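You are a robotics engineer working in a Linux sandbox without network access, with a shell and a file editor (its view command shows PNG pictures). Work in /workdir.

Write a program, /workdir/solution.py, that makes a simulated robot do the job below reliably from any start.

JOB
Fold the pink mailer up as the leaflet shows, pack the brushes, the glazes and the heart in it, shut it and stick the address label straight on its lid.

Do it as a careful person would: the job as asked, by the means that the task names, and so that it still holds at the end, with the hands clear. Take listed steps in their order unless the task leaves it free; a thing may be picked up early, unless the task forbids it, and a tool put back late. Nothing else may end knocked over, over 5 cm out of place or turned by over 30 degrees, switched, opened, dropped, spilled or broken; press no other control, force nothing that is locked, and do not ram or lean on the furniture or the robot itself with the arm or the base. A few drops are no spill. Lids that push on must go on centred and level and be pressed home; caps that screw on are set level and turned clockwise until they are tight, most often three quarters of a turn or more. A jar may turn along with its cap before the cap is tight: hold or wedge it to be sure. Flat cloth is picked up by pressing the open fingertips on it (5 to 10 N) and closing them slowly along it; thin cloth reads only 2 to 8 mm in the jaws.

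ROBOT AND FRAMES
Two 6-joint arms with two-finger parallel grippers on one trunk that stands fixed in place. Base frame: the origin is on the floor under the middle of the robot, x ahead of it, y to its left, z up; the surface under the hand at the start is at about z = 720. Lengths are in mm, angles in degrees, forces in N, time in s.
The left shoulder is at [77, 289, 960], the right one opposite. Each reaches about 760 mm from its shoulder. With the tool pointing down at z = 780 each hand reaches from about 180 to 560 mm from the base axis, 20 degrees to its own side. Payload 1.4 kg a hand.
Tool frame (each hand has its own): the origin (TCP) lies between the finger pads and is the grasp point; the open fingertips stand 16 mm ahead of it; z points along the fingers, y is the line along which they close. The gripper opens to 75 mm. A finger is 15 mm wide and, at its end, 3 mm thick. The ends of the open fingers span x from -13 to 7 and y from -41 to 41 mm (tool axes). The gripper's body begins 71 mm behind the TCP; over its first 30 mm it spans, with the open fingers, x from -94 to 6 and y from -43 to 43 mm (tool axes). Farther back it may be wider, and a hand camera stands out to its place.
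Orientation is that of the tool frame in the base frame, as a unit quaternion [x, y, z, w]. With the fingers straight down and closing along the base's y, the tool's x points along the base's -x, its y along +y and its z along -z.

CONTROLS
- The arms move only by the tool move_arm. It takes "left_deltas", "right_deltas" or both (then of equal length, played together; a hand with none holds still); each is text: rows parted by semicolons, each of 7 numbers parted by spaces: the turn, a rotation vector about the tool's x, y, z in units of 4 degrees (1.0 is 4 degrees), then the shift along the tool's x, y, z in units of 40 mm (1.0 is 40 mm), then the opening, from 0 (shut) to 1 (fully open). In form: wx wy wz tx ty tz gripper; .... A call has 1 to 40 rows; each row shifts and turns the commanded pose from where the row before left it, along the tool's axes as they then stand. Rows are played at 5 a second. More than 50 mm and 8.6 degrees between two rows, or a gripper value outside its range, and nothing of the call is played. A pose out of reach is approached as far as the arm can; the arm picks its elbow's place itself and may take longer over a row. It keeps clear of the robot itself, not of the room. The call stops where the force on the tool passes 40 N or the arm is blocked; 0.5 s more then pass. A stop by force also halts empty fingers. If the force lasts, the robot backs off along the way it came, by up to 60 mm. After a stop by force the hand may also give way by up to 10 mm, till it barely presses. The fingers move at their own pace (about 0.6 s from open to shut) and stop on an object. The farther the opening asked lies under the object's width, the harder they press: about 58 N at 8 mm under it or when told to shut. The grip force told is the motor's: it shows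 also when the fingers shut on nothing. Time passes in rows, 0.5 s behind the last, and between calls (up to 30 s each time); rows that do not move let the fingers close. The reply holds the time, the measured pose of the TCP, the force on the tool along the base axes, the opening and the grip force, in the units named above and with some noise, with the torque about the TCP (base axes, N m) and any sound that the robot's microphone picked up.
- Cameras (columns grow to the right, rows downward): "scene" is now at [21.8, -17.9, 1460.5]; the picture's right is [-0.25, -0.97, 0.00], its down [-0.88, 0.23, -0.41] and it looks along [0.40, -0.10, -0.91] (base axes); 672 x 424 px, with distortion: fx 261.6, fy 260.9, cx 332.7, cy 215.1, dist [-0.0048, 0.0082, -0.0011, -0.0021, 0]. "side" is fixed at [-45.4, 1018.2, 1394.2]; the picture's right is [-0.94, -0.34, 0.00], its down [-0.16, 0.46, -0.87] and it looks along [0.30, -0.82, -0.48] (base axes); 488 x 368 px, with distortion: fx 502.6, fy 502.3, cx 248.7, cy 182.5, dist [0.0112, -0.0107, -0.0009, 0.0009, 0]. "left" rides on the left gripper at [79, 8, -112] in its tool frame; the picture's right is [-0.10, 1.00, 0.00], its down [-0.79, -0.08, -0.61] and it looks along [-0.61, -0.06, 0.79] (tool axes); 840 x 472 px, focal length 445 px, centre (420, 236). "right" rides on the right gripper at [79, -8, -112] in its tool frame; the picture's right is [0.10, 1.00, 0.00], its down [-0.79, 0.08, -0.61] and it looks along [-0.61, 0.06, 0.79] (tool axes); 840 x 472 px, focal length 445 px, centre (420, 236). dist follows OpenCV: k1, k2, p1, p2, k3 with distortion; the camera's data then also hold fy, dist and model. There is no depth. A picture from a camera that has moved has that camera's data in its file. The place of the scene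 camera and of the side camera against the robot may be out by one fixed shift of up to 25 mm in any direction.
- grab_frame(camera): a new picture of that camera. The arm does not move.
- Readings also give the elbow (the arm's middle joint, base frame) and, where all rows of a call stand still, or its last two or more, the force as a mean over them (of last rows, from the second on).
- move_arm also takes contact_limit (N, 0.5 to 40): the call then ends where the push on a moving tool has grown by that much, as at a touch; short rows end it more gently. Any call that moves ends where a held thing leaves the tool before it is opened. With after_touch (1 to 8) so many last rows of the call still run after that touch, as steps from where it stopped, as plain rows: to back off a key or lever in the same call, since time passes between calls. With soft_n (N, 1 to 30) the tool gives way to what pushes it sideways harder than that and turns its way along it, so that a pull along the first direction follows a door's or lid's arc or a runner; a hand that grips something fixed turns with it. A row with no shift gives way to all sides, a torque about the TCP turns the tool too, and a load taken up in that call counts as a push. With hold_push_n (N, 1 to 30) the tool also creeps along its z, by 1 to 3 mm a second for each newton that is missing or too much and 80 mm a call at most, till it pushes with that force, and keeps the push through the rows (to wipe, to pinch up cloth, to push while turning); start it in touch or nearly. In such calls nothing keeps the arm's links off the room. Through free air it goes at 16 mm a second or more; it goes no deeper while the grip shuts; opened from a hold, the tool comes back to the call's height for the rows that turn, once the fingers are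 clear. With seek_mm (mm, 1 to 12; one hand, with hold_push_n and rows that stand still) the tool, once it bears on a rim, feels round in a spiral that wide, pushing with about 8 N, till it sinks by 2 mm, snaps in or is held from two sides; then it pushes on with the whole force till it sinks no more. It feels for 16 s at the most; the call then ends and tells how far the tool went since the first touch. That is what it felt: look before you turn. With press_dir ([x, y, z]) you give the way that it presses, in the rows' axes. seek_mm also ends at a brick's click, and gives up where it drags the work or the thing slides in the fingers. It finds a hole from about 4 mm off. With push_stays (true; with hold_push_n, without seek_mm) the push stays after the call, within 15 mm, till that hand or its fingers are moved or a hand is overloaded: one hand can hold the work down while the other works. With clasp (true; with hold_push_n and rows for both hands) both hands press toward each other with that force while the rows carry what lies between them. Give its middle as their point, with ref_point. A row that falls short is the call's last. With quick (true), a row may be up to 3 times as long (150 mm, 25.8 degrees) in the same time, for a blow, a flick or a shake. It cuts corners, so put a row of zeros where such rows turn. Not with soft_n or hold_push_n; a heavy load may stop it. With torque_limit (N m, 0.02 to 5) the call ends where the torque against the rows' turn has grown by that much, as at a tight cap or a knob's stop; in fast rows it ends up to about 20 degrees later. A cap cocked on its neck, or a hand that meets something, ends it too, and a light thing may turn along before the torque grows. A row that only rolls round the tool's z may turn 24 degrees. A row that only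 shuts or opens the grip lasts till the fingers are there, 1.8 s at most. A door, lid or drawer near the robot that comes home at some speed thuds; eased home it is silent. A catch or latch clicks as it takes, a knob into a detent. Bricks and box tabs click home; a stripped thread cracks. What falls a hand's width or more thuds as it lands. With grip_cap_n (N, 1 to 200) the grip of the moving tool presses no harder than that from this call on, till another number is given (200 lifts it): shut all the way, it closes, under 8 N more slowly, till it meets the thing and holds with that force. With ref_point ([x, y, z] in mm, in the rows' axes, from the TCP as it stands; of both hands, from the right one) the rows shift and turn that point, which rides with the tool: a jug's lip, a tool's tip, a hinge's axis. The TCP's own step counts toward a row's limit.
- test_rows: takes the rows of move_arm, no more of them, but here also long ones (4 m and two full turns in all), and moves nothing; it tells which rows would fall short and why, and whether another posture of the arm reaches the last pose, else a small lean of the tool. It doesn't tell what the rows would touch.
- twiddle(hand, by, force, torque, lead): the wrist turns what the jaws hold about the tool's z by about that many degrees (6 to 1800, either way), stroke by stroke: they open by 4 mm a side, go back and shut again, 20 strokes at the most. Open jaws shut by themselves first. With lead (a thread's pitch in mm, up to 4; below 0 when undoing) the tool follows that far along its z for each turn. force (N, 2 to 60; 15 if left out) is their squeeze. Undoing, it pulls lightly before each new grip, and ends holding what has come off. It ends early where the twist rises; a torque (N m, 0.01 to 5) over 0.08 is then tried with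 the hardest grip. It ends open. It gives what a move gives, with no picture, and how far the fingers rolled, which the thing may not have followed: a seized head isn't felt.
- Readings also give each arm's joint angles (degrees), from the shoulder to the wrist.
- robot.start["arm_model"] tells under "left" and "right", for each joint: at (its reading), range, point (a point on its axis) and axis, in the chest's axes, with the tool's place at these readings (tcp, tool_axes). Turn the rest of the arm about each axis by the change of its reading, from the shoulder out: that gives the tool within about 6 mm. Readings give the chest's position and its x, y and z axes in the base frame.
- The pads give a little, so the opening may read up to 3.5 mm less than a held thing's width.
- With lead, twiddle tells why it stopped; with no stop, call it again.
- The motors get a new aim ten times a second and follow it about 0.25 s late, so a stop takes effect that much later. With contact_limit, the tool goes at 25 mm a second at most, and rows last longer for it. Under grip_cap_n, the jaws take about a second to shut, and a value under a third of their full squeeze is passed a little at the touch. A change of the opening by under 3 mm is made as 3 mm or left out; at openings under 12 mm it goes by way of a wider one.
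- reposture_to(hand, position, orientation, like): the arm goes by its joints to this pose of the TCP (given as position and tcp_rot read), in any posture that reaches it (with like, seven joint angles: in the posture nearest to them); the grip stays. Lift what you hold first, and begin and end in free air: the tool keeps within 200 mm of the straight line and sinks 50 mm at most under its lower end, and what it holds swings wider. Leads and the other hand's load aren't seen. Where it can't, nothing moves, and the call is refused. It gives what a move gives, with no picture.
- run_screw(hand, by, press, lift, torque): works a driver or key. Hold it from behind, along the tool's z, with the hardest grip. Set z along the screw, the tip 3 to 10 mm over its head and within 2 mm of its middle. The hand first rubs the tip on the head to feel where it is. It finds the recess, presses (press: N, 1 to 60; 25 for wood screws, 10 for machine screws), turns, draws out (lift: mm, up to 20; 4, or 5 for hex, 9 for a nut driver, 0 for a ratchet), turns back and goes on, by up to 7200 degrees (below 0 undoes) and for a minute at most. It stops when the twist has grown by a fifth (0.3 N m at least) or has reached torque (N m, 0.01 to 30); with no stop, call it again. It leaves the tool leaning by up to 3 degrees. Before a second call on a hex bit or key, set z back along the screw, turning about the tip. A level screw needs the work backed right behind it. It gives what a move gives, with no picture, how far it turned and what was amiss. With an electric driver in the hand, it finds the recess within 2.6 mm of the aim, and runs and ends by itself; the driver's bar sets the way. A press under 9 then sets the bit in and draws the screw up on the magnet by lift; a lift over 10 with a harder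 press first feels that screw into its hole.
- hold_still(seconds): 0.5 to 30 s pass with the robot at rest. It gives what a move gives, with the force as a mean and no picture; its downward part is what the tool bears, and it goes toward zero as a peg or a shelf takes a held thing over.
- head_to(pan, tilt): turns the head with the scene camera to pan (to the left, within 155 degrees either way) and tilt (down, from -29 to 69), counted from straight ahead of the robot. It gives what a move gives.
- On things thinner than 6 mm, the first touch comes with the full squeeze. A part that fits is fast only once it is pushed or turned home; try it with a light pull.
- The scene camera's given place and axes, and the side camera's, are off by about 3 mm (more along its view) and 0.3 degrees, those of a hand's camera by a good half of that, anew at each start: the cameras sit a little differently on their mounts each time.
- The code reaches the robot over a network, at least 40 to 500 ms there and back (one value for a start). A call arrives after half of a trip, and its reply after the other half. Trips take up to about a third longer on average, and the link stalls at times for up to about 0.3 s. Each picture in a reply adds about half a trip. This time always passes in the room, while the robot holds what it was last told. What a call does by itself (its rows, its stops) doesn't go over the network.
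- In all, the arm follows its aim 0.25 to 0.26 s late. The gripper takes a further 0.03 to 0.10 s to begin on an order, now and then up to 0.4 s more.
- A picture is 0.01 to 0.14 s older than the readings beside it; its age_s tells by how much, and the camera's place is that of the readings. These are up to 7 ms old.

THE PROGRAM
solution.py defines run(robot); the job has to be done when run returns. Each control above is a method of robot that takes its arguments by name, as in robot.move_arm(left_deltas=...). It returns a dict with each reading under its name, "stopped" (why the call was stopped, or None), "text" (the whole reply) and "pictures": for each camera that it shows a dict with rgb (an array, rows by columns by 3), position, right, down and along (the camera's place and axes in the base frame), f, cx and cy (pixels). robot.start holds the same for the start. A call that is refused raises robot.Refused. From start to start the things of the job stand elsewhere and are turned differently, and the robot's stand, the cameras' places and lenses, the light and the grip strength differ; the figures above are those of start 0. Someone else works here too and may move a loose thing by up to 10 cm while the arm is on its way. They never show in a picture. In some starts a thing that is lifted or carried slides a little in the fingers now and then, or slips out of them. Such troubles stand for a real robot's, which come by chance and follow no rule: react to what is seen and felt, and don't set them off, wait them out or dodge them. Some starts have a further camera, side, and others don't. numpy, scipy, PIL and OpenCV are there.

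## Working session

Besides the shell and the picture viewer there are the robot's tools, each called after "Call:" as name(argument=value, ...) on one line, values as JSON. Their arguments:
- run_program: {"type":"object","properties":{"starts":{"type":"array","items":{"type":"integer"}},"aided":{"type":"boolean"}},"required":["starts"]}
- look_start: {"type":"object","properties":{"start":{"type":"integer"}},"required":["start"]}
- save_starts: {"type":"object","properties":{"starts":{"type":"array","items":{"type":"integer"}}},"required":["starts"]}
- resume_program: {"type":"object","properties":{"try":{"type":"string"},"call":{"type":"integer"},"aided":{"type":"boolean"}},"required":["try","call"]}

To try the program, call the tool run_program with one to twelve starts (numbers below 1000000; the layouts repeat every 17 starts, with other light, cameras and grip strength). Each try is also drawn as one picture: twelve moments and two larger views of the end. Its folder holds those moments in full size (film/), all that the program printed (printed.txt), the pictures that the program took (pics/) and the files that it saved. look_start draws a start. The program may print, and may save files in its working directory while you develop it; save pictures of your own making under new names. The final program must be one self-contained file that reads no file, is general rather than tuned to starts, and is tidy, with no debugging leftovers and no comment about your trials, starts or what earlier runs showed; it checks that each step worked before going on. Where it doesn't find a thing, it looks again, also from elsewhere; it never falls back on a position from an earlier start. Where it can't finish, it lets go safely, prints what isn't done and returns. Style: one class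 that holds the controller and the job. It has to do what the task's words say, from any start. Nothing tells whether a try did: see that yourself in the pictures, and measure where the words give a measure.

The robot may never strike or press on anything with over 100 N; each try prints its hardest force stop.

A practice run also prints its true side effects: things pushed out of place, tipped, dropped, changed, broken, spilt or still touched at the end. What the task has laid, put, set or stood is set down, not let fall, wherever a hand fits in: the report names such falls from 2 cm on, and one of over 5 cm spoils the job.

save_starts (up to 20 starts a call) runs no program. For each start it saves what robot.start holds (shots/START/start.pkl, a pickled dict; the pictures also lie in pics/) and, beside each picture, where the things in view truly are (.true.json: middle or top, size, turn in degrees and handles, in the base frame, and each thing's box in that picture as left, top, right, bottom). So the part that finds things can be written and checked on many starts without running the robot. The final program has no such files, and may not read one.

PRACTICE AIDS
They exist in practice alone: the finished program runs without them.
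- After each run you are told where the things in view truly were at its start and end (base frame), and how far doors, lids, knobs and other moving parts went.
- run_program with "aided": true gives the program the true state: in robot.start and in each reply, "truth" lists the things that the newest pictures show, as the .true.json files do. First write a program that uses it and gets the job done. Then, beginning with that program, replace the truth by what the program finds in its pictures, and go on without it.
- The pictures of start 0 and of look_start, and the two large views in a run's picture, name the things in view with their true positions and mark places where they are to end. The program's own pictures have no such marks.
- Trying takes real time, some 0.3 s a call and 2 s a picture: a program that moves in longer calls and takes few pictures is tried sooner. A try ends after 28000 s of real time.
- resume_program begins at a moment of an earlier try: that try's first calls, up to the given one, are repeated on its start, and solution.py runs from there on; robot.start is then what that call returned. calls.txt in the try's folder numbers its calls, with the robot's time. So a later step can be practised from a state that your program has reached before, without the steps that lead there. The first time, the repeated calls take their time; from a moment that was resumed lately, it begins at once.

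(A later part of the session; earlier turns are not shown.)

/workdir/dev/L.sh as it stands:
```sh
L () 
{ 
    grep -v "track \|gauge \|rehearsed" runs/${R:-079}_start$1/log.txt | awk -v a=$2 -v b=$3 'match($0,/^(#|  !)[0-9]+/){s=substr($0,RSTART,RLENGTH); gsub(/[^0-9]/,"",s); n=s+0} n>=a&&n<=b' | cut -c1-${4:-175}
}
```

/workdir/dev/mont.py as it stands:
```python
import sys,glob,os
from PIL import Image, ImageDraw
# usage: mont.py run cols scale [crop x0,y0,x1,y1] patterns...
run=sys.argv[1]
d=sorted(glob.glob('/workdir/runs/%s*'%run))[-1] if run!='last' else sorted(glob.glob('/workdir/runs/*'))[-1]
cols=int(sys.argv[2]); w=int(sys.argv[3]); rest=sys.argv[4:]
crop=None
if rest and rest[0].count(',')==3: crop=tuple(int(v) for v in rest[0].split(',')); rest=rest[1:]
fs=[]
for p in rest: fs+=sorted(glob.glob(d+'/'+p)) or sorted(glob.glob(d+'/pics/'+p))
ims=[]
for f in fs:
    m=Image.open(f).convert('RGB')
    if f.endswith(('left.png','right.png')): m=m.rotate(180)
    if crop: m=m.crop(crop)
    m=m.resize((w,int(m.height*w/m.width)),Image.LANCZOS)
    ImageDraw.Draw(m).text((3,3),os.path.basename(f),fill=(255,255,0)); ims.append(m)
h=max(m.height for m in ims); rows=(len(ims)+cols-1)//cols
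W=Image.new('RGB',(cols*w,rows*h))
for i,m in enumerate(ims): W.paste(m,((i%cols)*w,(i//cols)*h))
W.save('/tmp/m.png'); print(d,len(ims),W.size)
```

```bash
cd /workdir; . dev/L.sh; R=081 L 45 0 999 230 | head -30; cat dev/c3_move.py
```

```text
  realign right [-6.8 16.4 14.1]
  !367 ['the right forearm leant on something, up to 7 N']
  !368 ['the right forearm leant on something, up to 9 N']
#369 t975 holds r miss[  3.7 -12.3  -0.3] F[-1 -2 23] o30 | box[418, -11, 721] y-73 t0 F87 B89 lfe91 lbe90 rfe89 rbe89 li16 ro89 rt90 ri88
#374 t981 roll 0 l miss[-14.4  -0.2   0.3] F[-18  -7  20] o0 | 
  !375 ['stopped in row 2 (left hand): the force on the tool passed its limit at 43 N (the readings are from after the stop); the commanded pose is now the measured one']
#375 t982 roll 1 l miss[0. 0. 0.] F[ 0 -1  0] o0 | box[419, -11, 721] y-73 t0
#376 t985 roll 2 l miss[-3.4 -1.8 -6.8] F[-1  1 -3] o40 | box[427, -30, 722] y-75 t0 lo28 lt10 li33
#377 t987 roll 3 l miss[-4.   0.2 -8.8] F[-2  0  0] o70 | box[436, -64, 722] y-78 t0 lo38 lt8 li31
#378 t987 refit | box[436, -64, 722] y-78 t0 F87 B89 lfe91 lbe90 rfe89 rbe89 lo38 lt8 li31 ro89 rt90 ri88 | off [-9.2 51.   2.9] lo+40 lt+7 
#379 t989 roll 4 l miss[ -4.8   1.8 -10.2] F[-2  0 -1] o60 | box[442, -103, 722] y-84 t0 lo37 lt7 li29
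#380 t991 roll 5 l miss[-10.8  -2.5 -17.9] F[-1  0 -1] o48 | box[441, -126, 721] y-84 t0 lfe83 lo25 lt5 li26
#381 t993 roll 6 l miss[-29.   -0.5 -20.3] F[-2  1  1] o34 | box[440, -128, 722] y-85 t0 F88 lfe77 lo12 li28
#382 t994 roll 7 l miss[-34.7  -1.2 -15.7] F[-4  1  2] o22 | box[440, -128, 722] y-84 t0 lfe76 lo10 lt2 li21
#383 t995 roll 8 l miss[-19.2   0.9  -8.9] F[-4 -1  2] o0 | box[438, -130, 722] y-86 t0 lfe74 lo11 lt1 li20
#384 t996 squeezed l miss[-19.1   0.8  -8.9] F[-3  0  2] o0 | 
FAILED the tabs of the left wall do not click run:2585 experiment:2593 perform:1289 roll:1835
box[438, -130, 722] y-86 t0 F88 B89 lfe74 lbe90 rfe89 rbe89 lo11 lt1 li20 ro89 rt90 ri88

    # ------------------------------------------------------------ motion

    def resync(self, hand):
        """Takes the place where the arm stands as its aim."""
        arm = self.arms[hand]
        arm.command, arm.goal, arm.aim = arm.read, self.tool(hand), arm.q.copy()
        arm.trim, arm.drag, arm.push, arm.bearing = np.zeros(6), np.zeros(6), np.zeros(3), np.array([1.5, 0, TIP])

    def realign(self, hand):
        """In free air a hand stands where it is told to: if it does not, a stop has shifted the commanded pose."""
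        arm = self.arms[hand]
        if np.linalg.norm(apply(self.chain(hand, arm.aim)[0], [0, 0, TIP]) - apply(arm.read, [0, 0, TIP])) > 9:
            self.note('realign', hand, self.miss(hand))
            arm.command, arm.aim, arm.trim = self.chain(hand, arm.q + arm.drag * FRICTION)[0], arm.q, np.zeros(6)
            self.drive({hand: [self.joints_for(hand, arm.goal)[0]]}, pushes={hand: np.zeros(3)}, firm=False)

    def strain(self, hand, q, push, bearing=(1.5, 0, TIP)):
        """By how many degrees the joints give when a point of the hand pushes with a force."""
        T, points, axes = self.chain(hand, q)
        levers = (T[..., :3, :3] @ bearing + T[..., :3, 3])[..., None, :] - points
        return np.degrees((np.cross(levers, push) * axes).sum(-1) / 1000 / STIFFNESS)

    def command_for(self, hand, q, push):
        """The pose to command so that the joints come to q and the fingertips push with a force."""
        arm = self.arms[hand]
        arm.drag = np.clip(arm.drag + (q - arm.aim) * 4, -1, 1)
        arm.aim, arm.push = q, push
        return self.chain(hand, q + arm.trim + arm.drag * FRICTION + self.strain(hand, q, push, arm.bearing))[0]

    def drive(self, aims, grips=None, pushes=None, ramp=False, **options):
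        """Leads the arms through lists of joint angles; all begin and end together. Returns whether they got there."""
        pushes = {hand: (pushes or {}).get(hand, self.arms[hand].push) for hand in aims}
        count = max(max(len(qs), int(np.linalg.norm(pushes[hand] - self.arms[hand].push) / 3.5)) for hand, qs in aims.items())
        stations = {}
        for hand, qs in aims.items():
            arm, grip = self.arms[hand], (grips or {}).get(hand, self.arms[hand].grip)
            qs = np.array([arm.aim, *qs])
            qs = np.array([np.interp(np.linspace(0, 1, count + 1), np.linspace(0, 1, len(qs)), q) for q in qs.T]).T
            stations[hand] = [
                SimpleNamespace(command=self.command_for(hand, q, push) if k else arm.command, aim=q, push=push, grip=opening)
                for k, (q, push, opening) in enumerate(zip(qs, np.linspace(arm.push, pushes[hand], count + 1),
                                                           np.linspace(arm.grip if ramp else grip, grip, count + 1)))]
            arm.grip = grip
        rows = {hand: stations[hand][:1] for hand in aims}
        for k in range(count):
            parts = max(len(between(way[k].command, way[k + 1].command, 45, 8)) for way in stations.values())
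            for hand, way in stations.items():
                rows[hand] += [SimpleNamespace(**{**vars(way[k + 1]), 'command': blend(way[k].command, way[k + 1].command, share)})
                               for share in np.arange(1, parts + 1) / parts]
        return all(self.send({hand: way[k:k + 41] for hand, way in rows.items()}, **options)
                   for k in range(0, len(rows[next(iter(aims))]) - 1, 40))

    def send(self, ways, firm=True, **options):
        """Plays one call. A stop makes the measured pose the commanded one; a row that falls short is the call's last."""
        deltas = {}
        for hand, way in ways.items():
            steps = [(inverse(a.command) @ b.command, b.grip) for a, b in zip(way, way[1:])]
            deltas[hand + '_deltas'] = '; '.join(
                ' '.join(f'{v:.5f}' for v in (*rotvec(D[:3, :3]) / 4, *D[:3, 3] / 40, grip)) for D, grip in steps)
        self.take(self.robot.move_arm(**deltas, **options))
        text, stopped = self.reply['text'], self.reply['stopped']
        self.apart = min(self.apart + 12 * ('the other arm' in text), 66)
        short, there = re.search(r'(left|right) hand out of reach.*?row (\d+).*?short by ([\d.]+) mm', text), not stopped
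        for hand, way in ways.items():
            arm = self.arms[hand]
            arm.command = way[-1].command
            if stopped:
                self.resync(hand)
            elif short:
                a, b = way[int(short[2]) - 1:][:2]
                lacking = float(short[3]) * (hand == short[1]) / max(np.linalg.norm(difference(b.command, a.command)[:3]), 1)
                arm.command, arm.push = blend(b.command, a.command, min(lacking, 1.2)), a.push
                if np.abs(arm.aim - a.aim).max() > 2.5:
                    arm.aim, arm.goal, there = a.aim, self.offset(hand, a.aim) @ self.chain(hand, a.aim)[0], False
        if firm and not there and 'left the tool' not in text:
            raise Failed('an arm was stopped: ' + str(stopped or 'out of reach'))
        return there

    def play(self, paths, grips=None, pushes=None, step=15.0, swing=4.0, **options):
        """Leads hands straight from pose to pose."""
        aims = {}
        for hand, path in paths.items():
            goals = [self.arms[hand].goal]
            for T in path:
                goals += between(goals[-1], T, step, swing)
            aims[hand], margins = zip(*[self.joints_for(hand, T) for T in goals[1:]])
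            if min(margins) < -6:
                raise Failed(f'the {hand} arm cannot reach {goals[-1][:3, 3].round()}')
            aims[hand] = np.clip(aims[hand], *(self.arms[hand].limits + [1.5, -1.5]).T)
        for hand, path in paths.items():
            self.arms[hand].goal = path[-1]
        return self.drive(aims, grips, pushes, **options)

    def move(self, hand, *path, opening=None, push=None, **options):
        """Moves one hand. Where card that springs out of the jaws cuts the move short, it is taken up again."""
        arm = self.arms[hand]
        path, push = path or [arm.goal], np.array(arm.push if push is None else push, float)
        for _ in range(4):
            if self.play({hand: path}, None if opening is None else {hand: opening / 75}, {hand: push}, **options):
                return True
            if 'left the tool' not in self.reply['text']:
                break
            path = path[-1:]
        return False

    def miss(self, hand):
        """How far the fingertips are from their goal, in the mailer's axes."""
        return self.box()[:3, :3].T @ (apply(self.tool(hand), [0, 0, TIP]) - apply(self.arms[hand].goal, [0, 0, TIP]))

    def settle(self, *hands, within=1.0, tries=3):
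        """Takes out what friction, sag and light loads leave between the hands and their goals."""
        for _ in range(tries):
            aims = {}
            for hand in hands:
                arm = self.arms[hand]
                if np.linalg.norm(self.miss(hand)) > within:
                    arm.aim = self.joints_for(hand, arm.goal)[0]
                    short = arm.aim - arm.q
                    turned = (np.abs(short) > 0.12) & (short * arm.drag < 0)
                    arm.trim = np.clip(arm.trim + np.where(turned, 0, short), -2.5, 2.5)
                    arm.drag = np.where(turned, np.sign(short), arm.drag)
                    aims[hand] = [arm.aim]
            if not aims:
                return
            self.drive(aims)
```

```bash
cd /workdir; grep -h " roll 0 " runs/079_start*/log.txt | sed -E 's/box.*//; s/^#[0-9]+ t[0-9]+ roll 0//' | cut -c1-52 | paste - - -; echo; for d in runs/079_start*; do grep -E "stopped|realign" $d/log.txt | sed -E "s/\(the readings.*//; s/the force on the tool passed its limit/force/" | cut -c1-100 | sed "s/^/${d: -2}/"; done | head -90
```

```text
 l miss[-6.3  3.1  1.1] F[-5  1  1] o0 | 	 r miss[14.8 -2.5  0.5] F[ 14 -11  23] o0 | 	 l miss[-5.7  0.4 -0.2] F[-5 -1  5] o0 | 
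 r miss[7.  0.8 1.6] F[5 2 3] o0 | 	 l miss[-14.2   0.1   0.7] F[-20  -7  20] o0 | 	 l miss[-5.4  0.7 -0. ] F[-5  3  2] o0 | 
 r miss[ 3.5  0.1 -0.2] F[2 1 1] o0 | 	 l miss[-6.8  0.4  0.8] F[-5 -1  6] o0 | rbe92	 r miss[5.8 2.7 1.8] F[4 1 3] o0 | 
 r miss[ 6.4 -0.1  0.2] F[6 1 1] o0 | 	 l miss[ 0.1 -2.3 -2.4] F[-1 -1  0] o0 | 	 l miss[ 0.7 -2.2  1.3] F[0 1 3] o0 | 
 r miss[4.1 2.6 1. ] F[4 0 3] o0 | 	 r miss[4.7 4.1 0.6] F[ 0 -4  2] o0 | 	 r miss[-2.5 -0.7 -2.4] F[ 0  1 -1] o72 | ro51 rt37 
 l miss[-1.4 -1.1 -1.3] F[-5  0  4] o0 | 	 r miss[5.5 1.6 0.3] F[4 2 2] o0 | 	 l miss[-5.9  2.1  0.2] F[-4  1  3] o0 | 
 l miss[-8.2  0.6  1.7] F[-8  4  3] o0 | F81	 r miss[1.7 0.9 1.6] F[5 1 2] o0 | 	 l miss[-6.4  2.8  1.4] F[-5  1  0] o0 | 
 r miss[15.2 -0.9  0.4] F[11 -7 19] o0 | 	 l miss[-6.  -0.2  0.6] F[-6  3  1] o0 | F81	 r miss[7.4 1.3 0.4] F[7 0 7] o0 | 
 r miss[-3.5  1.3  0.3] F[ 1 -1 -3] o72 | 		

42  !383 ['stopped in row 1 (right hand): the held thing left the tool; the commanded pose is now the 
42  realign left [15.3 35.3 42. ]
42  realign right [ 0.4  0.9 -9.5]
44  realign right [  2.6 -10.6  -4.7]
44  !157 ['stopped in row 9 (left hand): the held thing left the tool; the commanded pose is now the m
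44  !160 ['stopped in row 15 (left hand): the held thing left the tool; the commanded pose is now the 
44  realign left [-7.7 -6.1 -3.9]
44  !174 ['stopped in row 11 (left hand): the held thing left the tool; the commanded pose is now the 
44  !317 ['heard: click, click', 'stopped in row 5 (left hand): the held thing left the tool; the comm
44  realign right [ 5.6  7.5 12. ]
45  realign right [-6.5 16.9 13.9]
45  realign left [-12.4  -6.2 -28.4]
45  realign right [  6.6 -17.5 -13.8]
45  !552 ['heard: thud', 'stopped in row 26 (left hand): the held thing left the tool; the commanded p
45  TROUBLE packing the brushes the left arm was stopped on its way until_done:2361 perform:1288 pack:
46  !527 ['stopped in row 6 (left hand): the held thing left the tool; the commanded pose is now the m
46  TROUBLE packing the glazes the left arm was stopped on its way until_done:2361 perform:1288 pack:2
47  realign left [-8.2 -4.  -8.5]
47  realign left [  4.5   1.4 -18.3]
47  !168 ['stopped in row 5 (right hand): force at 40 N 
47  TROUBLE bending the front by 38 degrees an arm was stopped: stopped in row 5 (right hand): force a
47  !373 ['stopped in row 1 (left hand): the held thing left the tool; the commanded pose is now the m
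47  realign left [ -2.7  -6.2 -12.2]
47  realign right [0.1 6.8 6. ]
47  realign right [-0.4  6.8  6. ]
47  realign left [ 6.6 14.5 14.2]
47  !437 ['stopped in row 5 (right hand): force at 41 N 
47  realign right [  2.5  -4.5 -11.1]
47  realign left [19.3 30.8 54.9]
47  realign left [ -1.  -10.6  -4.1]
51  realign right [ 4.5 -7.5 -3.2]
51  !398 ['stopped in row 5 (left hand): the held thing left the tool; the commanded pose is now the m
51  !403 ['stopped in row 3 (left hand): the held thing left the tool; the commanded pose is now the m
51  realign right [-5.8 23.3 29.2]
51  realign left [-1.5  4.   8.1]
51  realign left [  1.9  -6.9 -13.4]
51  realign left [-15.2  -5.9 -13.6]
51  realign left [ 1.2  6.7 -6.8]
51  realign left [-4.9 -5.4 -6.6]
51  realign left [6.1 4.5 6.4]
53  !326 ['stopped in row 2 (left hand): the held thing left the tool; the commanded pose is now the m
53  realign right [ 1.2  8.8 13.9]
53  !494 ['stopped in row 8 (left hand): the held thing left the tool; the commanded pose is now the m
53  TROUBLE packing the brushes the left arm was stopped on its way until_done:2361 perform:1288 pack:
53  realign right [-0.7  1.  -9.7]
54  realign left [13.8 -6.9  6.8]
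54  realign left [ -9.4  -0.  -17. ]
54  !453 ['stopped in row 1 (right hand): the held thing left the tool; the commanded pose is now the 
54  realign left [ 4.3  4.3 14.2]
54  realign left [6.1 3.7 7.3]
54  !593 ['stopped in row 1 (left hand): the held thing left the tool; the commanded pose is now the m
54  realign right [-9.5 27.8 34.9]
54  realign left [-0.3 -4.8 -9.5]
54  realign left [-0.6  8.5  7.9]
54  realign left [-5.4 -4.9 -6.4]
54  realign left [ -2.9 -18.4 -12.7]
54  realign left [ -7.  -13.8 -11.8]
54  realign left [ -0.4  -9.1 -10.2]
55  !154 ['stopped in row 15 (right hand): the held thing left the tool; the commanded pose is now the
55  realign right [-0.8 -4.9 -8.9]
55  !270 ['stopped in row 4 (left hand): the arm was blocked (hand on something outside); the commande
55  TROUBLE bending the inner by 9 degrees an arm was stopped: stopped in row 4 (left hand): the arm w
55  realign left [  7.7   6.2 -16.9]
55  !358 ['stopped in row 1 (right hand): force at 40 N 
55  realign right [ 1.7 -6.3 -9.1]
55  realign left [ 3.2  8.  13.5]
56  realign left [ 1.6 -2.6 -9.6]
56  realign left [  1.7  -1.  -10. ]
56  realign left [-2.9  2.1  9.5]
56  realign left [ -2.5  -8.3 -18.4]
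56  realign left [ -2.9  -6.  -13.5]
58  TROUBLE bending the front ear by 80 degrees an arm was stopped: out of reach move:930 play:923 dri
58  !338 ['stopped in row 5 (left hand): the held thing left the tool; the commanded pose is now the m
58  realign right [-4.2  8.8 11.9]
58  realign left [ 8.3 20.6 16.3]
58  !387 ['the left forearm leant on something, up to 9 N', 'stopped in row 1 (left hand): the arm was
58  realign left [ 1.  -5.4 -7.9]
60  realign left [  0.1  -4.6 -11.2]
60  realign left [1.3 8.5 5.9]
60  !299 ['stopped in row 5 (left hand): force at 61 N 
60  realign right [-5.1  7.2 12.1]
60  realign left [ 4.8 15.5 12.7]
60  !397 ['stopped in row 2 (left hand): force at 40 N 
60  realign left [-3.9 -6.4 -9.3]
60  realign right [-32.5  23.9  86.8]
60  realign right [ 8.9 -4.  -7.3]
60  realign left [-3.6  0.9 -8.3]
60  realign left [0.7 0.6 9.1]
```

```bash
cd /workdir; grep -n "resync\|bearing" dev/c*.py | cut -c1-150; sed -n 1,60p dev/c9_job.py
```

```text
dev/c1_arm.py:32:            self.resync(hand)
dev/c3_move.py:4:    def resync(self, hand):
dev/c3_move.py:8:        arm.trim, arm.drag, arm.push, arm.bearing = np.zeros(6), np.zeros(6), np.zeros(3), np.array([1.5, 0, TIP])
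dev/c3_move.py:18:    def strain(self, hand, q, push, bearing=(1.5, 0, TIP)):
dev/c3_move.py:21:        levers = (T[..., :3, :3] @ bearing + T[..., :3, 3])[..., None, :] - points
dev/c3_move.py:29:        return self.chain(hand, q + arm.trim + arm.drag * FRICTION + self.strain(hand, q, push, arm.bearing))[0]
dev/c3_move.py:69:                self.resync(hand)
dev/c5_fold.py:50:        self.arms[grip.hand].bearing = np.array([1.5, (1 if grip.flip > 0 else -1) * gap / 2 * load, TIP])
dev/c5_fold.py:120:        arm.bearing = np.array([1.5, 0, TIP])
dev/c5_fold.py:162:        self.arms[hand].bearing = np.array([1.5, 0, -55])
dev/c5_fold.py:168:        self.arms[hand].bearing = np.array([1.5, 0, TIP])
dev/c5_fold.py:551:        arm.bearing, arm.cargo, arm.retreat = np.array([1.5, 0, TIP]), np.zeros((0, 4)), []
dev/c5_fold.py:575:        arm.bearing = np.array([6, 0, -55.0])

    # ------------------------------------------------------------ the job

    def recover(self, *creases):
        """Takes both hands away and sees how the mailer and these creases stand."""
        for hand in sorted(HANDS, key=lambda hand: hand == self.carrier):
            self.withdraw(hand)
        self.loosen(10, 5)
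        self.watch(*creases)

    def until_done(self, what, todo, make_step, wish, creases=(), tries=6):
        """Repeats a step until `todo` no longer names any hands that it is left to."""
        for _ in range(tries):
            if not todo():
                break
            try:
                self.perform(make_step, todo(), wish)
            except Failed as trouble:
                self.note('TROUBLE', what, trouble, where(trouble))
                self.recover(*creases)
            self.say('STEP ' + what)
        if todo():
            raise Failed(what + ' did not work')
        self.mark(what.replace(' ', '_'))

    def bend(self, panel, least, make_step, wish, tries=6):
        """Repeats a step until a panel in the middle, or the two of its kind, stay bent by this much."""
        creases = {hand: panel if panel in PANELS else f'{hand} {panel}' for hand in HANDS}
        self.until_done(f'bending the {panel} by {least} degrees',
                        lambda: [hand for hand, name in creases.items() if self.angles()[name] < least or name in self.unfinished],
                        make_step, wish, sorted(set(creases.values())), tries)

    def unrolled(self):
        return [hand for hand in HANDS if hand not in self.seated]

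    def fold_walls(self):
        """Rolls both side walls; one hand holds the mailer while the other one works."""
        for _ in range(8):
            todo = self.unrolled()
            if not todo:
                break
            try:
                if len(todo) == 1:
                    self.perform(self.roll, todo, 'second wall')
                elif self.angles()['back'] < 20 and not self.carrier:
                    self.perform(lambda hand: self.raise_back(hand, 64, 30), HANDS, 'back')
                else:
                    self.perform(self.roll, [OTHER[self.carrier]] if self.carrier else todo, 'first wall')
            except Failed as trouble:
                self.note('TROUBLE walls', trouble, where(trouble))
                x, P, raised = self.x.copy(), self.P.copy(), self.angles()['back'] > 15
                self.recover(*['back'] * (len(todo) == 2), *[f'{hand} {part}' for hand in todo for part in ('outer', 'inner')])
                if raised and self.angles()['back'] < 15:
                    self.x, self.P = x, P       # the blank has tipped onto its lid
                    self.expect({'back': 26}, 4)
            self.say('STEP roll')
            self.mark('wall%d' % len(self.unrolled()))
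        if self.unrolled():
            raise Failed('rolling the side walls did not work')
        self.mark('tray')
```

```bash
cd /workdir; sed -n 60,130p dev/c9_job.py; . dev/L.sh; L 45 530 575 200; echo; L 46 515 545 200; echo; L 53 485 510 200
```

```text
        self.mark('tray')

    def fold(self):
        self.bend('back ear', 80, self.fold_back_ear, 'back ear')
        self.bend('front', 38, self.raise_front, 'front')
        self.bend('front', 66, self.overfold_front, 'overfold')
        self.bend('front ear', 80, self.fold_front_ear, 'front ear')
        self.bend('inner', 9, self.lift_inner_wall, 'side')
        self.fold_walls()
        self.fold_lid()

    def fold_lid(self):
        self.bend('wing', 80, self.fold_wing, 'lid')
        self.bend('flap', 68, self.fold_flap, 'lid')

    def stow(self, name):
        """Brings a thing into the tray and into its row."""
        def nudgeable():
            return name != 'heart' and self.lies_behind(name, -36) and abs(self.stowed[name][0, 0]) > 0.85

        def todo():
            if self.lies_behind(name, GOODS[name].line - self.leeway):
                return []
            hand = 'left' if self.place_of(name)[1, 3] > -60 else 'right'
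            return [hand, OTHER[hand]] if name in self.stowed else [hand]

        self.leeway = 0.0
        self.until_done('packing the ' + name, todo, lambda hand: (self.nudge_back if nudgeable() else self.pack)(hand, name),
                        'lid', tries=10)

    def fill(self):
        for name in GOODS:
            self.stow(name)
        self.rest(*HANDS)

    def shut(self):
        for _ in range(5):
            with suppress(Failed):
                if self.angles()['lid'] < 30:
                    self.fold_lid()
                return self.bend('lid', 80, self.shut_lid, 'lid', tries=1)
        raise Failed('the lid does not stay shut')

    def label(self):
        self.until_done('laying the label', lambda: [] if self.label_laid else ['right'], self.stick_label, 'lid', tries=3)
        self.until_done('pressing the label on', lambda: [] if self.label_off else HANDS, self.press_label, 'lid', tries=2)
        if self.label_off[0] > 10 or self.label_off[1] > 5:
            print('The label is stuck %.0f mm and %.0f degrees off its place.' % self.label_off)

    def work(self):
        steps = [('find the things', self.survey), ('fold the mailer', self.fold), ('pack the goods', self.fill),
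                 ('shut the lid', self.shut), ('stick the label on', self.label)]
        try:
            while steps:
                steps[0][1]()
                steps.pop(0)
        except (Failed, self.robot.Refused) as trouble:
            print(f'Stopped: {trouble}. Not done:', ', '.join(name for name, _ in steps))
            for hand in HANDS:
                with suppress(Failed, self.robot.Refused):
                    self.withdraw(hand)
        else:
            print('The mailer is folded, packed, shut and labelled.')


def run(robot):
    Packer(robot).work()
#530 t1309 swing 100 l miss[ 0.7 -3.8 12. ] F[-2 -2  3] o2 | box[417, -26, 723] y-90 t1 L-33 T91 rfe90 rbe90 ro90
#531 t1310 swing 122 l miss[ 2.2  0.  10.2] F[-2 -1  4] o2 | L-48 T116
#532 t1312 swing 148 l miss[ 0.7  1.3 10.2] F[-3 -1  3] o2 | box[416, -27, 722] y-89 t0 L-60 T143
#534 t1318 swing 118 l miss[0.7 0.4 5.2] F[-1 -1  0] o2 | L-46 T115
#535 t1320 swing 85 l miss[-0.2 -0.   2.5] F[-1  0  1] o2 | B86 L-32 T83
  searched 0.7404858469963074 [420.  -25.  -89.5]
  rethought ['0.15' '0.19']
#542 t1335 watched | box[416, -27, 721] y-89 t0 F87 B86 L-32 T83 lfe89 lbe89 rfe89 rbe89 lo51 lt53 li64 ro89 rt90 ri88 lw95 rw89 | off [ 2.8 -1.5 -0.5] L-9 lo+36 lt-37 li+6 
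#542 t1335 STEP bending the flap by 68 degrees | box[416, -27, 721] y-89 t0 F87 B86 L-32 T83 lfe89 lbe89 rfe89 rbe89 lo51 lt53 li64 ro89 rt90 ri88 lw95 rw89 | off [ 2.8 -1.5 -0.5] L-9 lo+36 lt-37 li+6
MARK bending_the_flap_by_68_degrees call 542 time 1335 cpu 145
  seek left brushes 0.92 [ 1.3  1.7 -0.5]
#550 t1349 gripped l miss[ 0.2 -0.5 -0.8] F[-1 -1  1] o27 | 
  !552 ['heard: thud', 'stopped in row 26 (left hand): the held thing left the tool; the commanded pose is now the measured one']
  TROUBLE packing the brushes the left arm was stopped on its way until_done:2361 perform:1288 pack:2150 approach:1297 go:1108
  searched 0.7096419334411621 [425.  -15.  -89.4]
  rethought ['0.22' '0.25']
#558 t1368 watched | box[418, -22, 721] y-90 t0 F87 B86 L-32 T83 lfe89 lbe89 rfe89 rbe89 lo51 lt53 li64 ro89 rt90 ri88 lw95 rw89 | off [ 1.7 -0.8  0.6] L-9 lo+37 lt-36 li+6 bru [-4. 16. 11.] y-1 t0
#558 t1368 STEP packing the brushes | box[418, -22, 721] y-90 t0 F87 B86 L-32 T83 lfe89 lbe89 rfe89 rbe89 lo51 lt53 li64 ro89 rt90 ri88 lw95 rw89 | off [ 1.7 -0.8  0.6] L-9 lo+37 lt-36 li+6 bru [-4. 1
  seek left brushes 0.00 False
  searched 0.7096426486968994 [425.  -15.  -89.3]
  rethought ['0.22' '0.25']
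#562 t1377 watched | box[418, -22, 721] y-90 t0 F87 B86 L-32 T83 lfe89 lbe89 rfe89 rbe89 lo51 lt53 li64 ro89 rt90 ri88 lw76 rw89 | off [ 1.7 -0.7  0.7] L-10 lo+37 lt-36 li+6 lw+18 bru [-4. 16. 11.] y-
  seek scene brushes 0.65 [-90.8 -99.6 -88. ]
  seek left brushes 0.56 [  6.  -20.8 179.5]
  TROUBLE packing the brushes the brushes had moved until_done:2361 perform:1288 pack:2149 pick:2091
  searched 0.7131089568138123 [425.  -15.  -89.3]
  rethought ['0.21' '0.25']
#570 t1393 watched | box[418, -22, 721] y-90 t0 F87 B86 L-32 T83 lfe89 lbe89 rfe89 rbe89 lo51 lt53 li64 ro89 rt90 ri88 lw76 rw89 | off [ 1.8 -0.7  0.7] L-10 lo+37 lt-36 li+5 lw+18 bru [-4. 16. 11.] y-
#570 t1393 STEP packing the brushes | box[418, -22, 721] y-90 t0 F87 B86 L-32 T83 lfe89 lbe89 rfe89 rbe89 lo51 lt53 li64 ro89 rt90 ri88 lw76 rw89 | off [ 1.8 -0.7  0.7] L-10 lo+37 lt-36 li+5 lw+18 bru
  seek left brushes 0.46 [3.1 8.2 0.5]

#517 t1362 packed | box[418, 0, 721] y-92 t0 F89 B89 L-31 T77 lfe89 lbe89 rfe89 rbe89 lo89 lt90 li89 ro89 rt90 ri88 lw91 rw87 | off [ 2.   1.8 -0.7] lbe-4 bru [ 2.6 41.1 11. ] y-1 t0
#517 t1362 STEP packing the brushes | box[418, 0, 721] y-92 t0 F89 B89 L-31 T77 lfe89 lbe89 rfe89 rbe89 lo89 lt90 li89 ro89 rt90 ri88 lw91 rw87 | off [ 2.   1.8 -0.7] lbe-4 bru [ 2.6 41.1 11. ] y-1 t0
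MARK packing_the_brushes call 517 time 1362 cpu 96
  seek left glazes 0.80 [-2.3  1.2 -0.5]
#525 t1380 gripped l miss[ 0.6  1.9 -0.4] F[0 0 2] o26 | 
  !527 ['stopped in row 6 (left hand): the held thing left the tool; the commanded pose is now the measured one']
  TROUBLE packing the glazes the left arm was stopped on its way until_done:2361 perform:1288 pack:2150 approach:1297 go:1108
#533 t1393 watched | box[418, 0, 721] y-92 t0 F89 B89 L-31 T77 lfe89 lbe89 rfe89 rbe89 lo89 lt90 li89 ro89 rt90 ri88 lw91 rw87 | off [ 2.2  2.3 -0.4] lbe-4 bru [ 2.6 41.1 11. ] y-1 t0
#533 t1393 STEP packing the glazes | box[418, 0, 721] y-92 t0 F89 B89 L-31 T77 lfe89 lbe89 rfe89 rbe89 lo89 lt90 li89 ro89 rt90 ri88 lw91 rw87 | off [ 2.2  2.3 -0.4] lbe-4 bru [ 2.6 41.1 11. ] y-1 t0
  seek left glazes 0.82 [ 14.3 -27.2  -3. ]
  seek left glazes 0.84 [-0.3 -0.4  0. ]
#543 t1413 gripped l miss[-0.   0.1 -0.8] F[0 0 0] o26 | 

#492 t1221 gripped l miss[ 0.7  0.8 -0.5] F[ 0 -1  0] o28 | 
  !494 ['stopped in row 8 (left hand): the held thing left the tool; the commanded pose is now the measured one']
  TROUBLE packing the brushes the left arm was stopped on its way until_done:2361 perform:1288 pack:2150 approach:1297 go:1108
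#500 t1232 watched | box[392, 40, 721] y-96 t0 F89 B89 L-30 T79 lfe89 lbe89 rfe90 rbe90 lo89 lt83 li95 ro89 rt90 ri89 lw93 rw87 | off [ 4.4 -4.3 -0.4] rfe-4 rbe-4 lt+5 li-5 
#500 t1232 STEP packing the brushes | box[392, 40, 721] y-96 t0 F89 B89 L-30 T79 lfe89 lbe89 rfe90 rbe90 lo89 lt83 li95 ro89 rt90 ri89 lw93 rw87 | off [ 4.4 -4.3 -0.4] rfe-4 rbe-4 lt+5 li-5 
  seek left brushes 0.90 [-18.9  27.2  -3.5]
  seek left brushes 0.91 [ 2.7 -0.4 -1.5]
#507 t1247 gripped l miss[ 0.5 -1.7 -1.6] F[0 0 2] o29 | 
#510 t1256 carried l miss[-1.  -1.8 -1. ] F[-2 -1  2] o28 | 
```

```bash
cd /workdir; ls runs/079_start45 | head -30; cat runs/079_start45/printed.txt | tail -5 | cut -c1-400; . dev/L.sh; L 45 570 640 150 | grep -v "STEP\|searched\|rethought" | head -40; sed -n '/def go(/,/def look(/p' dev/c4_plan.py
```

```text
calls.txt
ck_bending_the_back_ear_by_80_degrees.pkl
ck_bending_the_flap_by_68_degrees.pkl
ck_bending_the_front_by_38_degrees.pkl
ck_bending_the_front_by_66_degrees.pkl
ck_bending_the_front_ear_by_80_degrees.pkl
ck_bending_the_inner_by_9_degrees.pkl
ck_bending_the_wing_by_80_degrees.pkl
ck_cal.pkl
ck_tray.pkl
ck_wall0.pkl
ck_wall1.pkl
ck_wall2.pkl
data.pkl
film
film.png
log.txt
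pics
printed.txt
solution.py
world.pkl
too many troubles
#570 t1393 watched | box[418, -22, 721] y-90 t0 F87 B86 L-32 T83 lfe89 lbe89 rfe89 rbe89 lo51 lt53 li64 ro89 rt90 ri88 lw76 rw89 | off [ 1.8 -0.7  0.7
  seek left brushes 0.46 [3.1 8.2 0.5]
#577 t1408 gripped l miss[-2.6 15.5  6.3] F[ 0 -2 11] o0 | 
  TROUBLE packing the brushes the fingers missed the brushes until_done:2361 perform:1288 pack:2149 pick:2102
#583 t1417 watched | box[418, -22, 721] y-90 t0 F87 B86 L-32 T83 lfe89 lbe89 rfe89 rbe89 lo51 lt53 li64 ro89 rt90 ri88 lw76 rw89 | off [ 1.6 -0.7  0.8
  seek left brushes 0.47 [1.  9.2 0. ]
#591 t1435 gripped l miss[-2.2 17.7  5.6] F[ 0 -1 13] o9 | 
  TROUBLE packing the brushes the fingers missed the brushes until_done:2361 perform:1288 pack:2149 pick:2102
#597 t1444 watched | box[418, -22, 721] y-90 t0 F87 B86 L-32 T83 lfe89 lbe89 rfe89 rbe89 lo51 lt53 li64 ro89 rt90 ri88 lw76 rw89 | off [ 1.7 -0.5  0.7
  seek left brushes 0.48 [-4.3 16.5  0.5]
  seek left brushes 0.48 [  3.2 -15.8   0. ]
  seek left brushes 0.48 [-1.1  5.2  0. ]
#608 t1472 gripped l miss[-3.5 15.5  4.6] F[ 0 -2 10] o2 | 
  TROUBLE packing the brushes the fingers missed the brushes until_done:2361 perform:1288 pack:2149 pick:2102
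#614 t1481 watched | box[418, -22, 721] y-90 t0 F87 B86 L-32 T83 lfe89 lbe89 rfe89 rbe89 lo51 lt53 li64 ro89 rt90 ri88 lw76 rw89 | off [ 1.7 -0.6  0.8
  seek left brushes 0.47 [  3.3 -10.3   0. ]
#622 t1496 gripped l miss[-3.7 20.8  4.7] F[ 0  0 10] o0 | 
  TROUBLE packing the brushes the fingers missed the brushes until_done:2361 perform:1288 pack:2149 pick:2102
    def go(self, hand, T, opening=None):
        """Takes a hand to a true pose by a way that is clear; wider of the other arm, if the robot refuses to pass it."""
        arm, base = self.arms[hand], self.flaws(hand, self.x[ERRORS[hand]], np.zeros(6))[0]
        opening = arm.grip * 75 if opening is None else opening
        self.realign(hand)
        for _ in range(4):
            goals = base @ self.chain(hand, self.route(hand, T, opening)[2:-1:2])[0]
            arm.goal, arm.trim = T, arm.trim * 0.5
            if self.drive({hand: [self.joints_for(hand, G)[0] for G in (*goals, T)]}, {hand: opening / 75}, firm=False):
                return self.realign(hand)
            if 'the other arm' not in self.reply['text']:
                break
        raise Failed(f'the {hand} arm was stopped on its way')

    @staticmethod
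    def rest_pose(hand):
        return pose([290, -SIDE[hand] * 470, 985], DOWN)

    def rest(self, *hands):
        for hand in hands:
            if np.abs(difference(self.arms[hand].goal, self.rest_pose(hand))).max() > 20:
                self.go(hand, self.rest_pose(hand))

    def look(self, hand, point, way, far=(120, 160, 280), slack=25):
```

```bash
cd /workdir; . dev/L.sh; S(){ L $1 $2 $3 400 | grep -v "searched\|rethought\|MARK" | sed -E 's/F8[0-9] B.*rw[0-9]+//; s/until_done.*perform:[0-9]+//' | cut -c1-190; }; S 56 560 680 | head -60; sed -n '/def keep(/,/def find_things/p;/def seek(/,/def bent(/p' dev/c2_see.py
```

```text
#563 t1532 carried l miss[-4.1  0.8  4. ] F[-1 -2 -1] o26 | 
#568 t1541 set l miss[-0.5  0.   0.7] F[ 0 -1  2] o26 | 
  seek left glazes 0.86 [-0.5  4.   0. ]
#573 t1552 packed | box[417, 7, 721] y-90 t0  | off [-1.2 -2.4  0.1] lbe-4 bru [-2. 41. 11.] y2 t0; gla [-4.  0. 12.] y0 t0
#573 t1552 STEP packing the glazes | box[417, 7, 721] y-90 t0  | off [-1.2 -2.4  0.1] lbe-4 bru [-2. 41. 11.] y2 t0; gla [-4.  0. 12.] y0 t0
#581 t1568 nudged l miss[0.5 0.  1.4] F[-2 -1  1] o0 | box[418, 7, 722] y-90 t0
  seek left glazes 0.87 [-4.  3.  1.]
#585 t1574 packed | box[418, 7, 721] y-90 t0  | off [ 2.9 -4.5  0.3] lbe-4 bru [-2. 42. 11.] y1 t0; gla [-5. 15. 12.] y1 t0
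#585 t1574 STEP packing the glazes | box[418, 7, 721] y-90 t0  | off [ 2.9 -4.5  0.3] lbe-4 bru [-2. 42. 11.] y1 t0; gla [-5. 15. 12.] y1 t0
  seek left heart 0.28 [  4.9 -67.3   3. ]
#590 t1594 watched | box[418, 7, 721] y-90 t0  | off [ 0.3 -3.1  0.3] lfe-4 lbe-4 bru [-2. 42. 11.] y1 t0; gla [-5. 15. 12.] y1 t0
  seek scene heart 0.95 [-92.2  13.8   3. ]
  realign left [-2.9  2.1  9.5]
  seek left heart 0.95 [ 0.7  0.  -3.5]
  TROUBLE packing the heart the heart had moved  pack:2148 fetch:2131 pick:2091
#599 t1611 watched | box[418, 7, 721] y-90 t0  | off [-1.1 -3.   0.3] lfe-4 lbe-4 bru [-2. 42. 11.] y1 t0; gla [-5. 15. 12.] y1 t0
#599 t1611 STEP packing the heart | box[418, 7, 721] y-90 t0  | off [-1.1 -3.   0.3] lfe-4 lbe-4 bru [-2. 42. 11.] y1 t0; gla [-5. 15. 12.] y1 t0
  seek left heart 0.96 [0.1 2.8 1.5]
#605 t1630 gripped l miss[3.1 4.1 5.8] F[1 4 5] o0 | 
  TROUBLE packing the heart the fingers missed the heart  pack:2149 pick:2102
  realign left [ -2.5  -8.3 -18.4]
#612 t1641 watched | box[418, 7, 721] y-90 t0  | off [-1.3 -3.   0.3] lfe-4 lbe-5 rbe-4 bru [-2. 42. 11.] y1 t0; gla [-5. 15. 12.] y1 t0
#612 t1641 STEP packing the heart | box[418, 7, 721] y-90 t0  | off [-1.3 -3.   0.3] lfe-4 lbe-5 rbe-4 bru [-2. 42. 11.] y1 t0; gla [-5. 15. 12.] y1 t0
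  seek left heart 0.89 [ 9.6 25.  25.5]
  seek left heart 0.74 [-6.   2.3  8.5]
#622 t1665 gripped l miss[-2.3  1.5  1.2] F[ 0 -1  0] o54 | 
#626 t1679 carried l miss[1.3 1.3 1.6] F[-2  0  0] o54 | 
#631 t1687 set l miss[ 8.8 19.3 29.1] F[ 0  0 14] o54 | box[418, 7, 722] y-90 t0
  realign left [ -2.9  -6.  -13.5]
  seek left heart 0.41 [-14.4 -21.8 -19.5]
#639 t1706 watched | box[402, 12, 721] y-90 t0  | off [ 0.3 -3.3 -0. ] lfe-4 lbe-5 rfe-4 rbe-4 bru [-1. 42. 11.] y1 t0; gla [-4. 14. 12.] y1 t0; hea [ 11. -40.  29.] y-170 t117
  seek scene heart 0.64 [ -16.    -7.5 -177. ]
  seek left heart 0.56 [ 10.  -13.6  18. ]
#641 t1716 packed | box[402, 12, 721] y-90 t0  | off [ 0.3 -3.3 -0. ] lfe-4 lbe-5 rfe-4 rbe-4 bru [-1. 42. 11.] y1 t0; gla [-4. 14. 12.] y1 t0; hea [ 11. -40.  29.] y-170 t117
#641 t1716 STEP packing the heart | box[402, 12, 721] y-90 t0  | off [ 0.3 -3.3 -0. ] lfe-4 lbe-5 rfe-4 rbe-4 bru [-1. 42. 11.] y1 t0; gla [-4. 14. 12.] y1 t0; hea [ 11. -40.  29.] y-170 t11
  seek left heart 0.25 [14.  23.2 25.5]
#645 t1745 watched | box[402, 12, 721] y-90 t0  | off [-1.  -3.4  0.1] lfe-4 lbe-5 rfe-4 rbe-4 bru [-1. 42. 11.] y1 t0; gla [-4. 14. 12.] y1 t0; hea [ 11. -40.  29.] y-170 t117
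  seek scene heart 0.65 [ -9.2  14.6 -20. ]
  seek left heart 0.53 [ 14.9 -22.5 141.5]
  seek left heart 0.56 [  8.9 -15.6   9. ]
  TROUBLE packing the heart the heart had moved  pack:2148 fetch:2131 pick:2091
#655 t1767 watched | box[402, 12, 721] y-90 t0  | off [-1.4 -3.5  0.1] lfe-5 lbe-5 rfe-4 rbe-4 bru [-1. 42. 11.] y1 t0; gla [-4. 14. 12.] y1 t0; hea [ 11. -40.  29.] y-170 t117
#655 t1767 STEP packing the heart | box[402, 12, 721] y-90 t0  | off [-1.4 -3.5  0.1] lfe-5 lbe-5 rfe-4 rbe-4 bru [-1. 42. 11.] y1 t0; gla [-4. 14. 12.] y1 t0; hea [ 11. -40.  29.] y-170 t11
  seek left heart 0.00 False
#659 t1785 watched | box[402, 12, 721] y-90 t0  | off [-1.5 -3.5  0.1] lfe-5 lbe-5 rfe-4 rbe-4 bru [-1. 42. 11.] y1 t0; gla [-4. 14. 12.] y1 t0; hea [ 11. -40.  29.] y-170 t117
  seek scene heart 0.64 [-8.8 11.8 -0.5]
  seek left heart 0.52 [ 19.  -16.3 131. ]
  seek left heart 0.52 [ 15.4 -16.3 133.5]
  seek left heart 0.72 [ 22.4  63.7 -46.5]
  TROUBLE packing the heart the heart had moved  pack:2149 pick:2091
#671 t1819 watched | box[402, 12, 721] y-90 t0  | off [-1.4 -3.5  0.1] lfe-5 lbe-5 rfe-4 rbe-4 bru [-1. 42. 11.] y1 t0; gla [-4. 14. 12.] y1 t0; hea [ 11. -40.  29.] y-170 t117
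#671 t1819 STEP packing the heart | box[402, 12, 721] y-90 t0  | off [-1.4 -3.5  0.1] lfe-5 lbe-5 rfe-4 rbe-4 bru [-1. 42. 11.] y1 t0; gla [-4. 14. 12.] y1 t0; hea [ 11. -40.  29.] y-170 t11
  label plan [-2.  -0.  36.2 43.1] [132.6  -6.2   0.2]
#678 t1841 holds r miss[ 0.4 -0.4 -1.1] F[ 1 -1 11] o0 | 
    def keep(self, name, T):
        """Notes where the top of a thing is, and the room that it takes up."""
        self.places[name] = T
        self.stowed.pop(name, None)
        if name in GOODS and self.over_tray(T[:3, 3]):
            self.stowed[name] = inverse(self.box()) @ T
            self.things.pop(name, None)
        elif name in GOODS:
            self.things[name] = block(T, GOODS[name].length, GOODS[name].width, -GOODS[name].height, 0)
        elif name == 'leaflet':
            self.things[name] = prism(T @ pose(R=rx(-25)), oblong(440, 300, 150), -200, 310)
        else:
            self.things[name] = prism(T, *{'board': (oblong(174, 244), -BOARD, 0), 'label': (oblong(56, 82), -4, 3),
                                           'feeder': (oblong(124, 122, 45), -FEEDER, 0)}[name])

    def find_things(self, cam):
    def seek(self, cam, name, reach, swing, centre=None):
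        """Looks in a picture for one of the goods, within a reach of a centre or of where it was. Returns whether it is there."""
        last, found = self.place_of(name), [(0.0, None)]
        centre = last[:3, 3] if centre is None else centre
        for height, colour in {self.ground(centre)} if reach < 100 else {(CARD, SHADED_PINK), (BOARD, WOOD), (0, GREEN)}:
            frame = pose([*centre[:2], TABLE + height + GOODS[name].height], last[:3, :3])
            score, T = self.locate(cam, name, frame, reach, swing, colour)
            found.append((score - 0.15 * (self.ground(T[:3, 3])[0] != height) - (T[0, 3] < self.edge - 10), T))
        score, T = max(found, key=lambda entry: entry[0])
        self.note('seek', cam.name, name, '%.2f' % score, T is not None and difference(T, last)[[0, 1, 5]])
        if score < (0.45 if reach < 50 else 0.55):
            return False
        self.keep(name, T)
        return True
```

```bash
cd /workdir; ls runs/079_start56/pics | grep png | tail -42 | tr '\n' ' '; sed -n '598,642p' runs/079_start56/calls.txt | cut -c1-70 | grep -n grab; grep -n "heart" runs/079_start56/log.txt | head -3 | cut -c1-200
```

```text
623_left.png 625_left.png 635_left.png 639_left.png 641_scene.png 644_left.png 650_scene.png 652_left.png 663_scene.png 665_left.png 667_left.png 677_left.png 688_left.png 690_scene.png 692_left.png 694_left.png 696_scene.png 698_left.png 700_left.png 706_scene.png 708_left.png 710_scene.png 712_left.png 714_left.png 716_left.png 722_scene.png 724_left.png 770_left.png 774_right.png 778_right.png 780_right.png 782_right.png 784_right.png 787_right.png 789_right.png 791_left.png 796_right.png 798_right.png 809_right.png 816_left.png 838_left.png 840_scene.png 2:599 1611.9 s grab_frame
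4:601 1618.6 s grab_frame
15:612 1642.2 s grab_frame
17:614 1648.5 s grab_frame
19:616 1655.0 s grab_frame
29:626 1679.7 s grab_frame
40:637 1699.1 s grab_frame
42:639 1707.0 s grab_frame
44:641 1716.6 s grab_frame
18:  seek scene heart 0.95 [ 10.7  12.5 -11. ]
23:ERR heart [ 1.5 -0.6  0.  -1.7]
374:  seek left heart 0.28 [  4.9 -67.3   3. ]
```

```bash
cd /workdir; python3 dev/mont.py 079_start56 2 640 652_left.png 665_left.png 667_left.png 677_left.png 688_left.png 692_left.png; ls -la /tmp/m.png
```

```text
/workdir/runs/079_start56 6 (1280, 1077)
-rw-r--r-- 1 agent agent 1591385 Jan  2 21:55 /tmp/m.png
```

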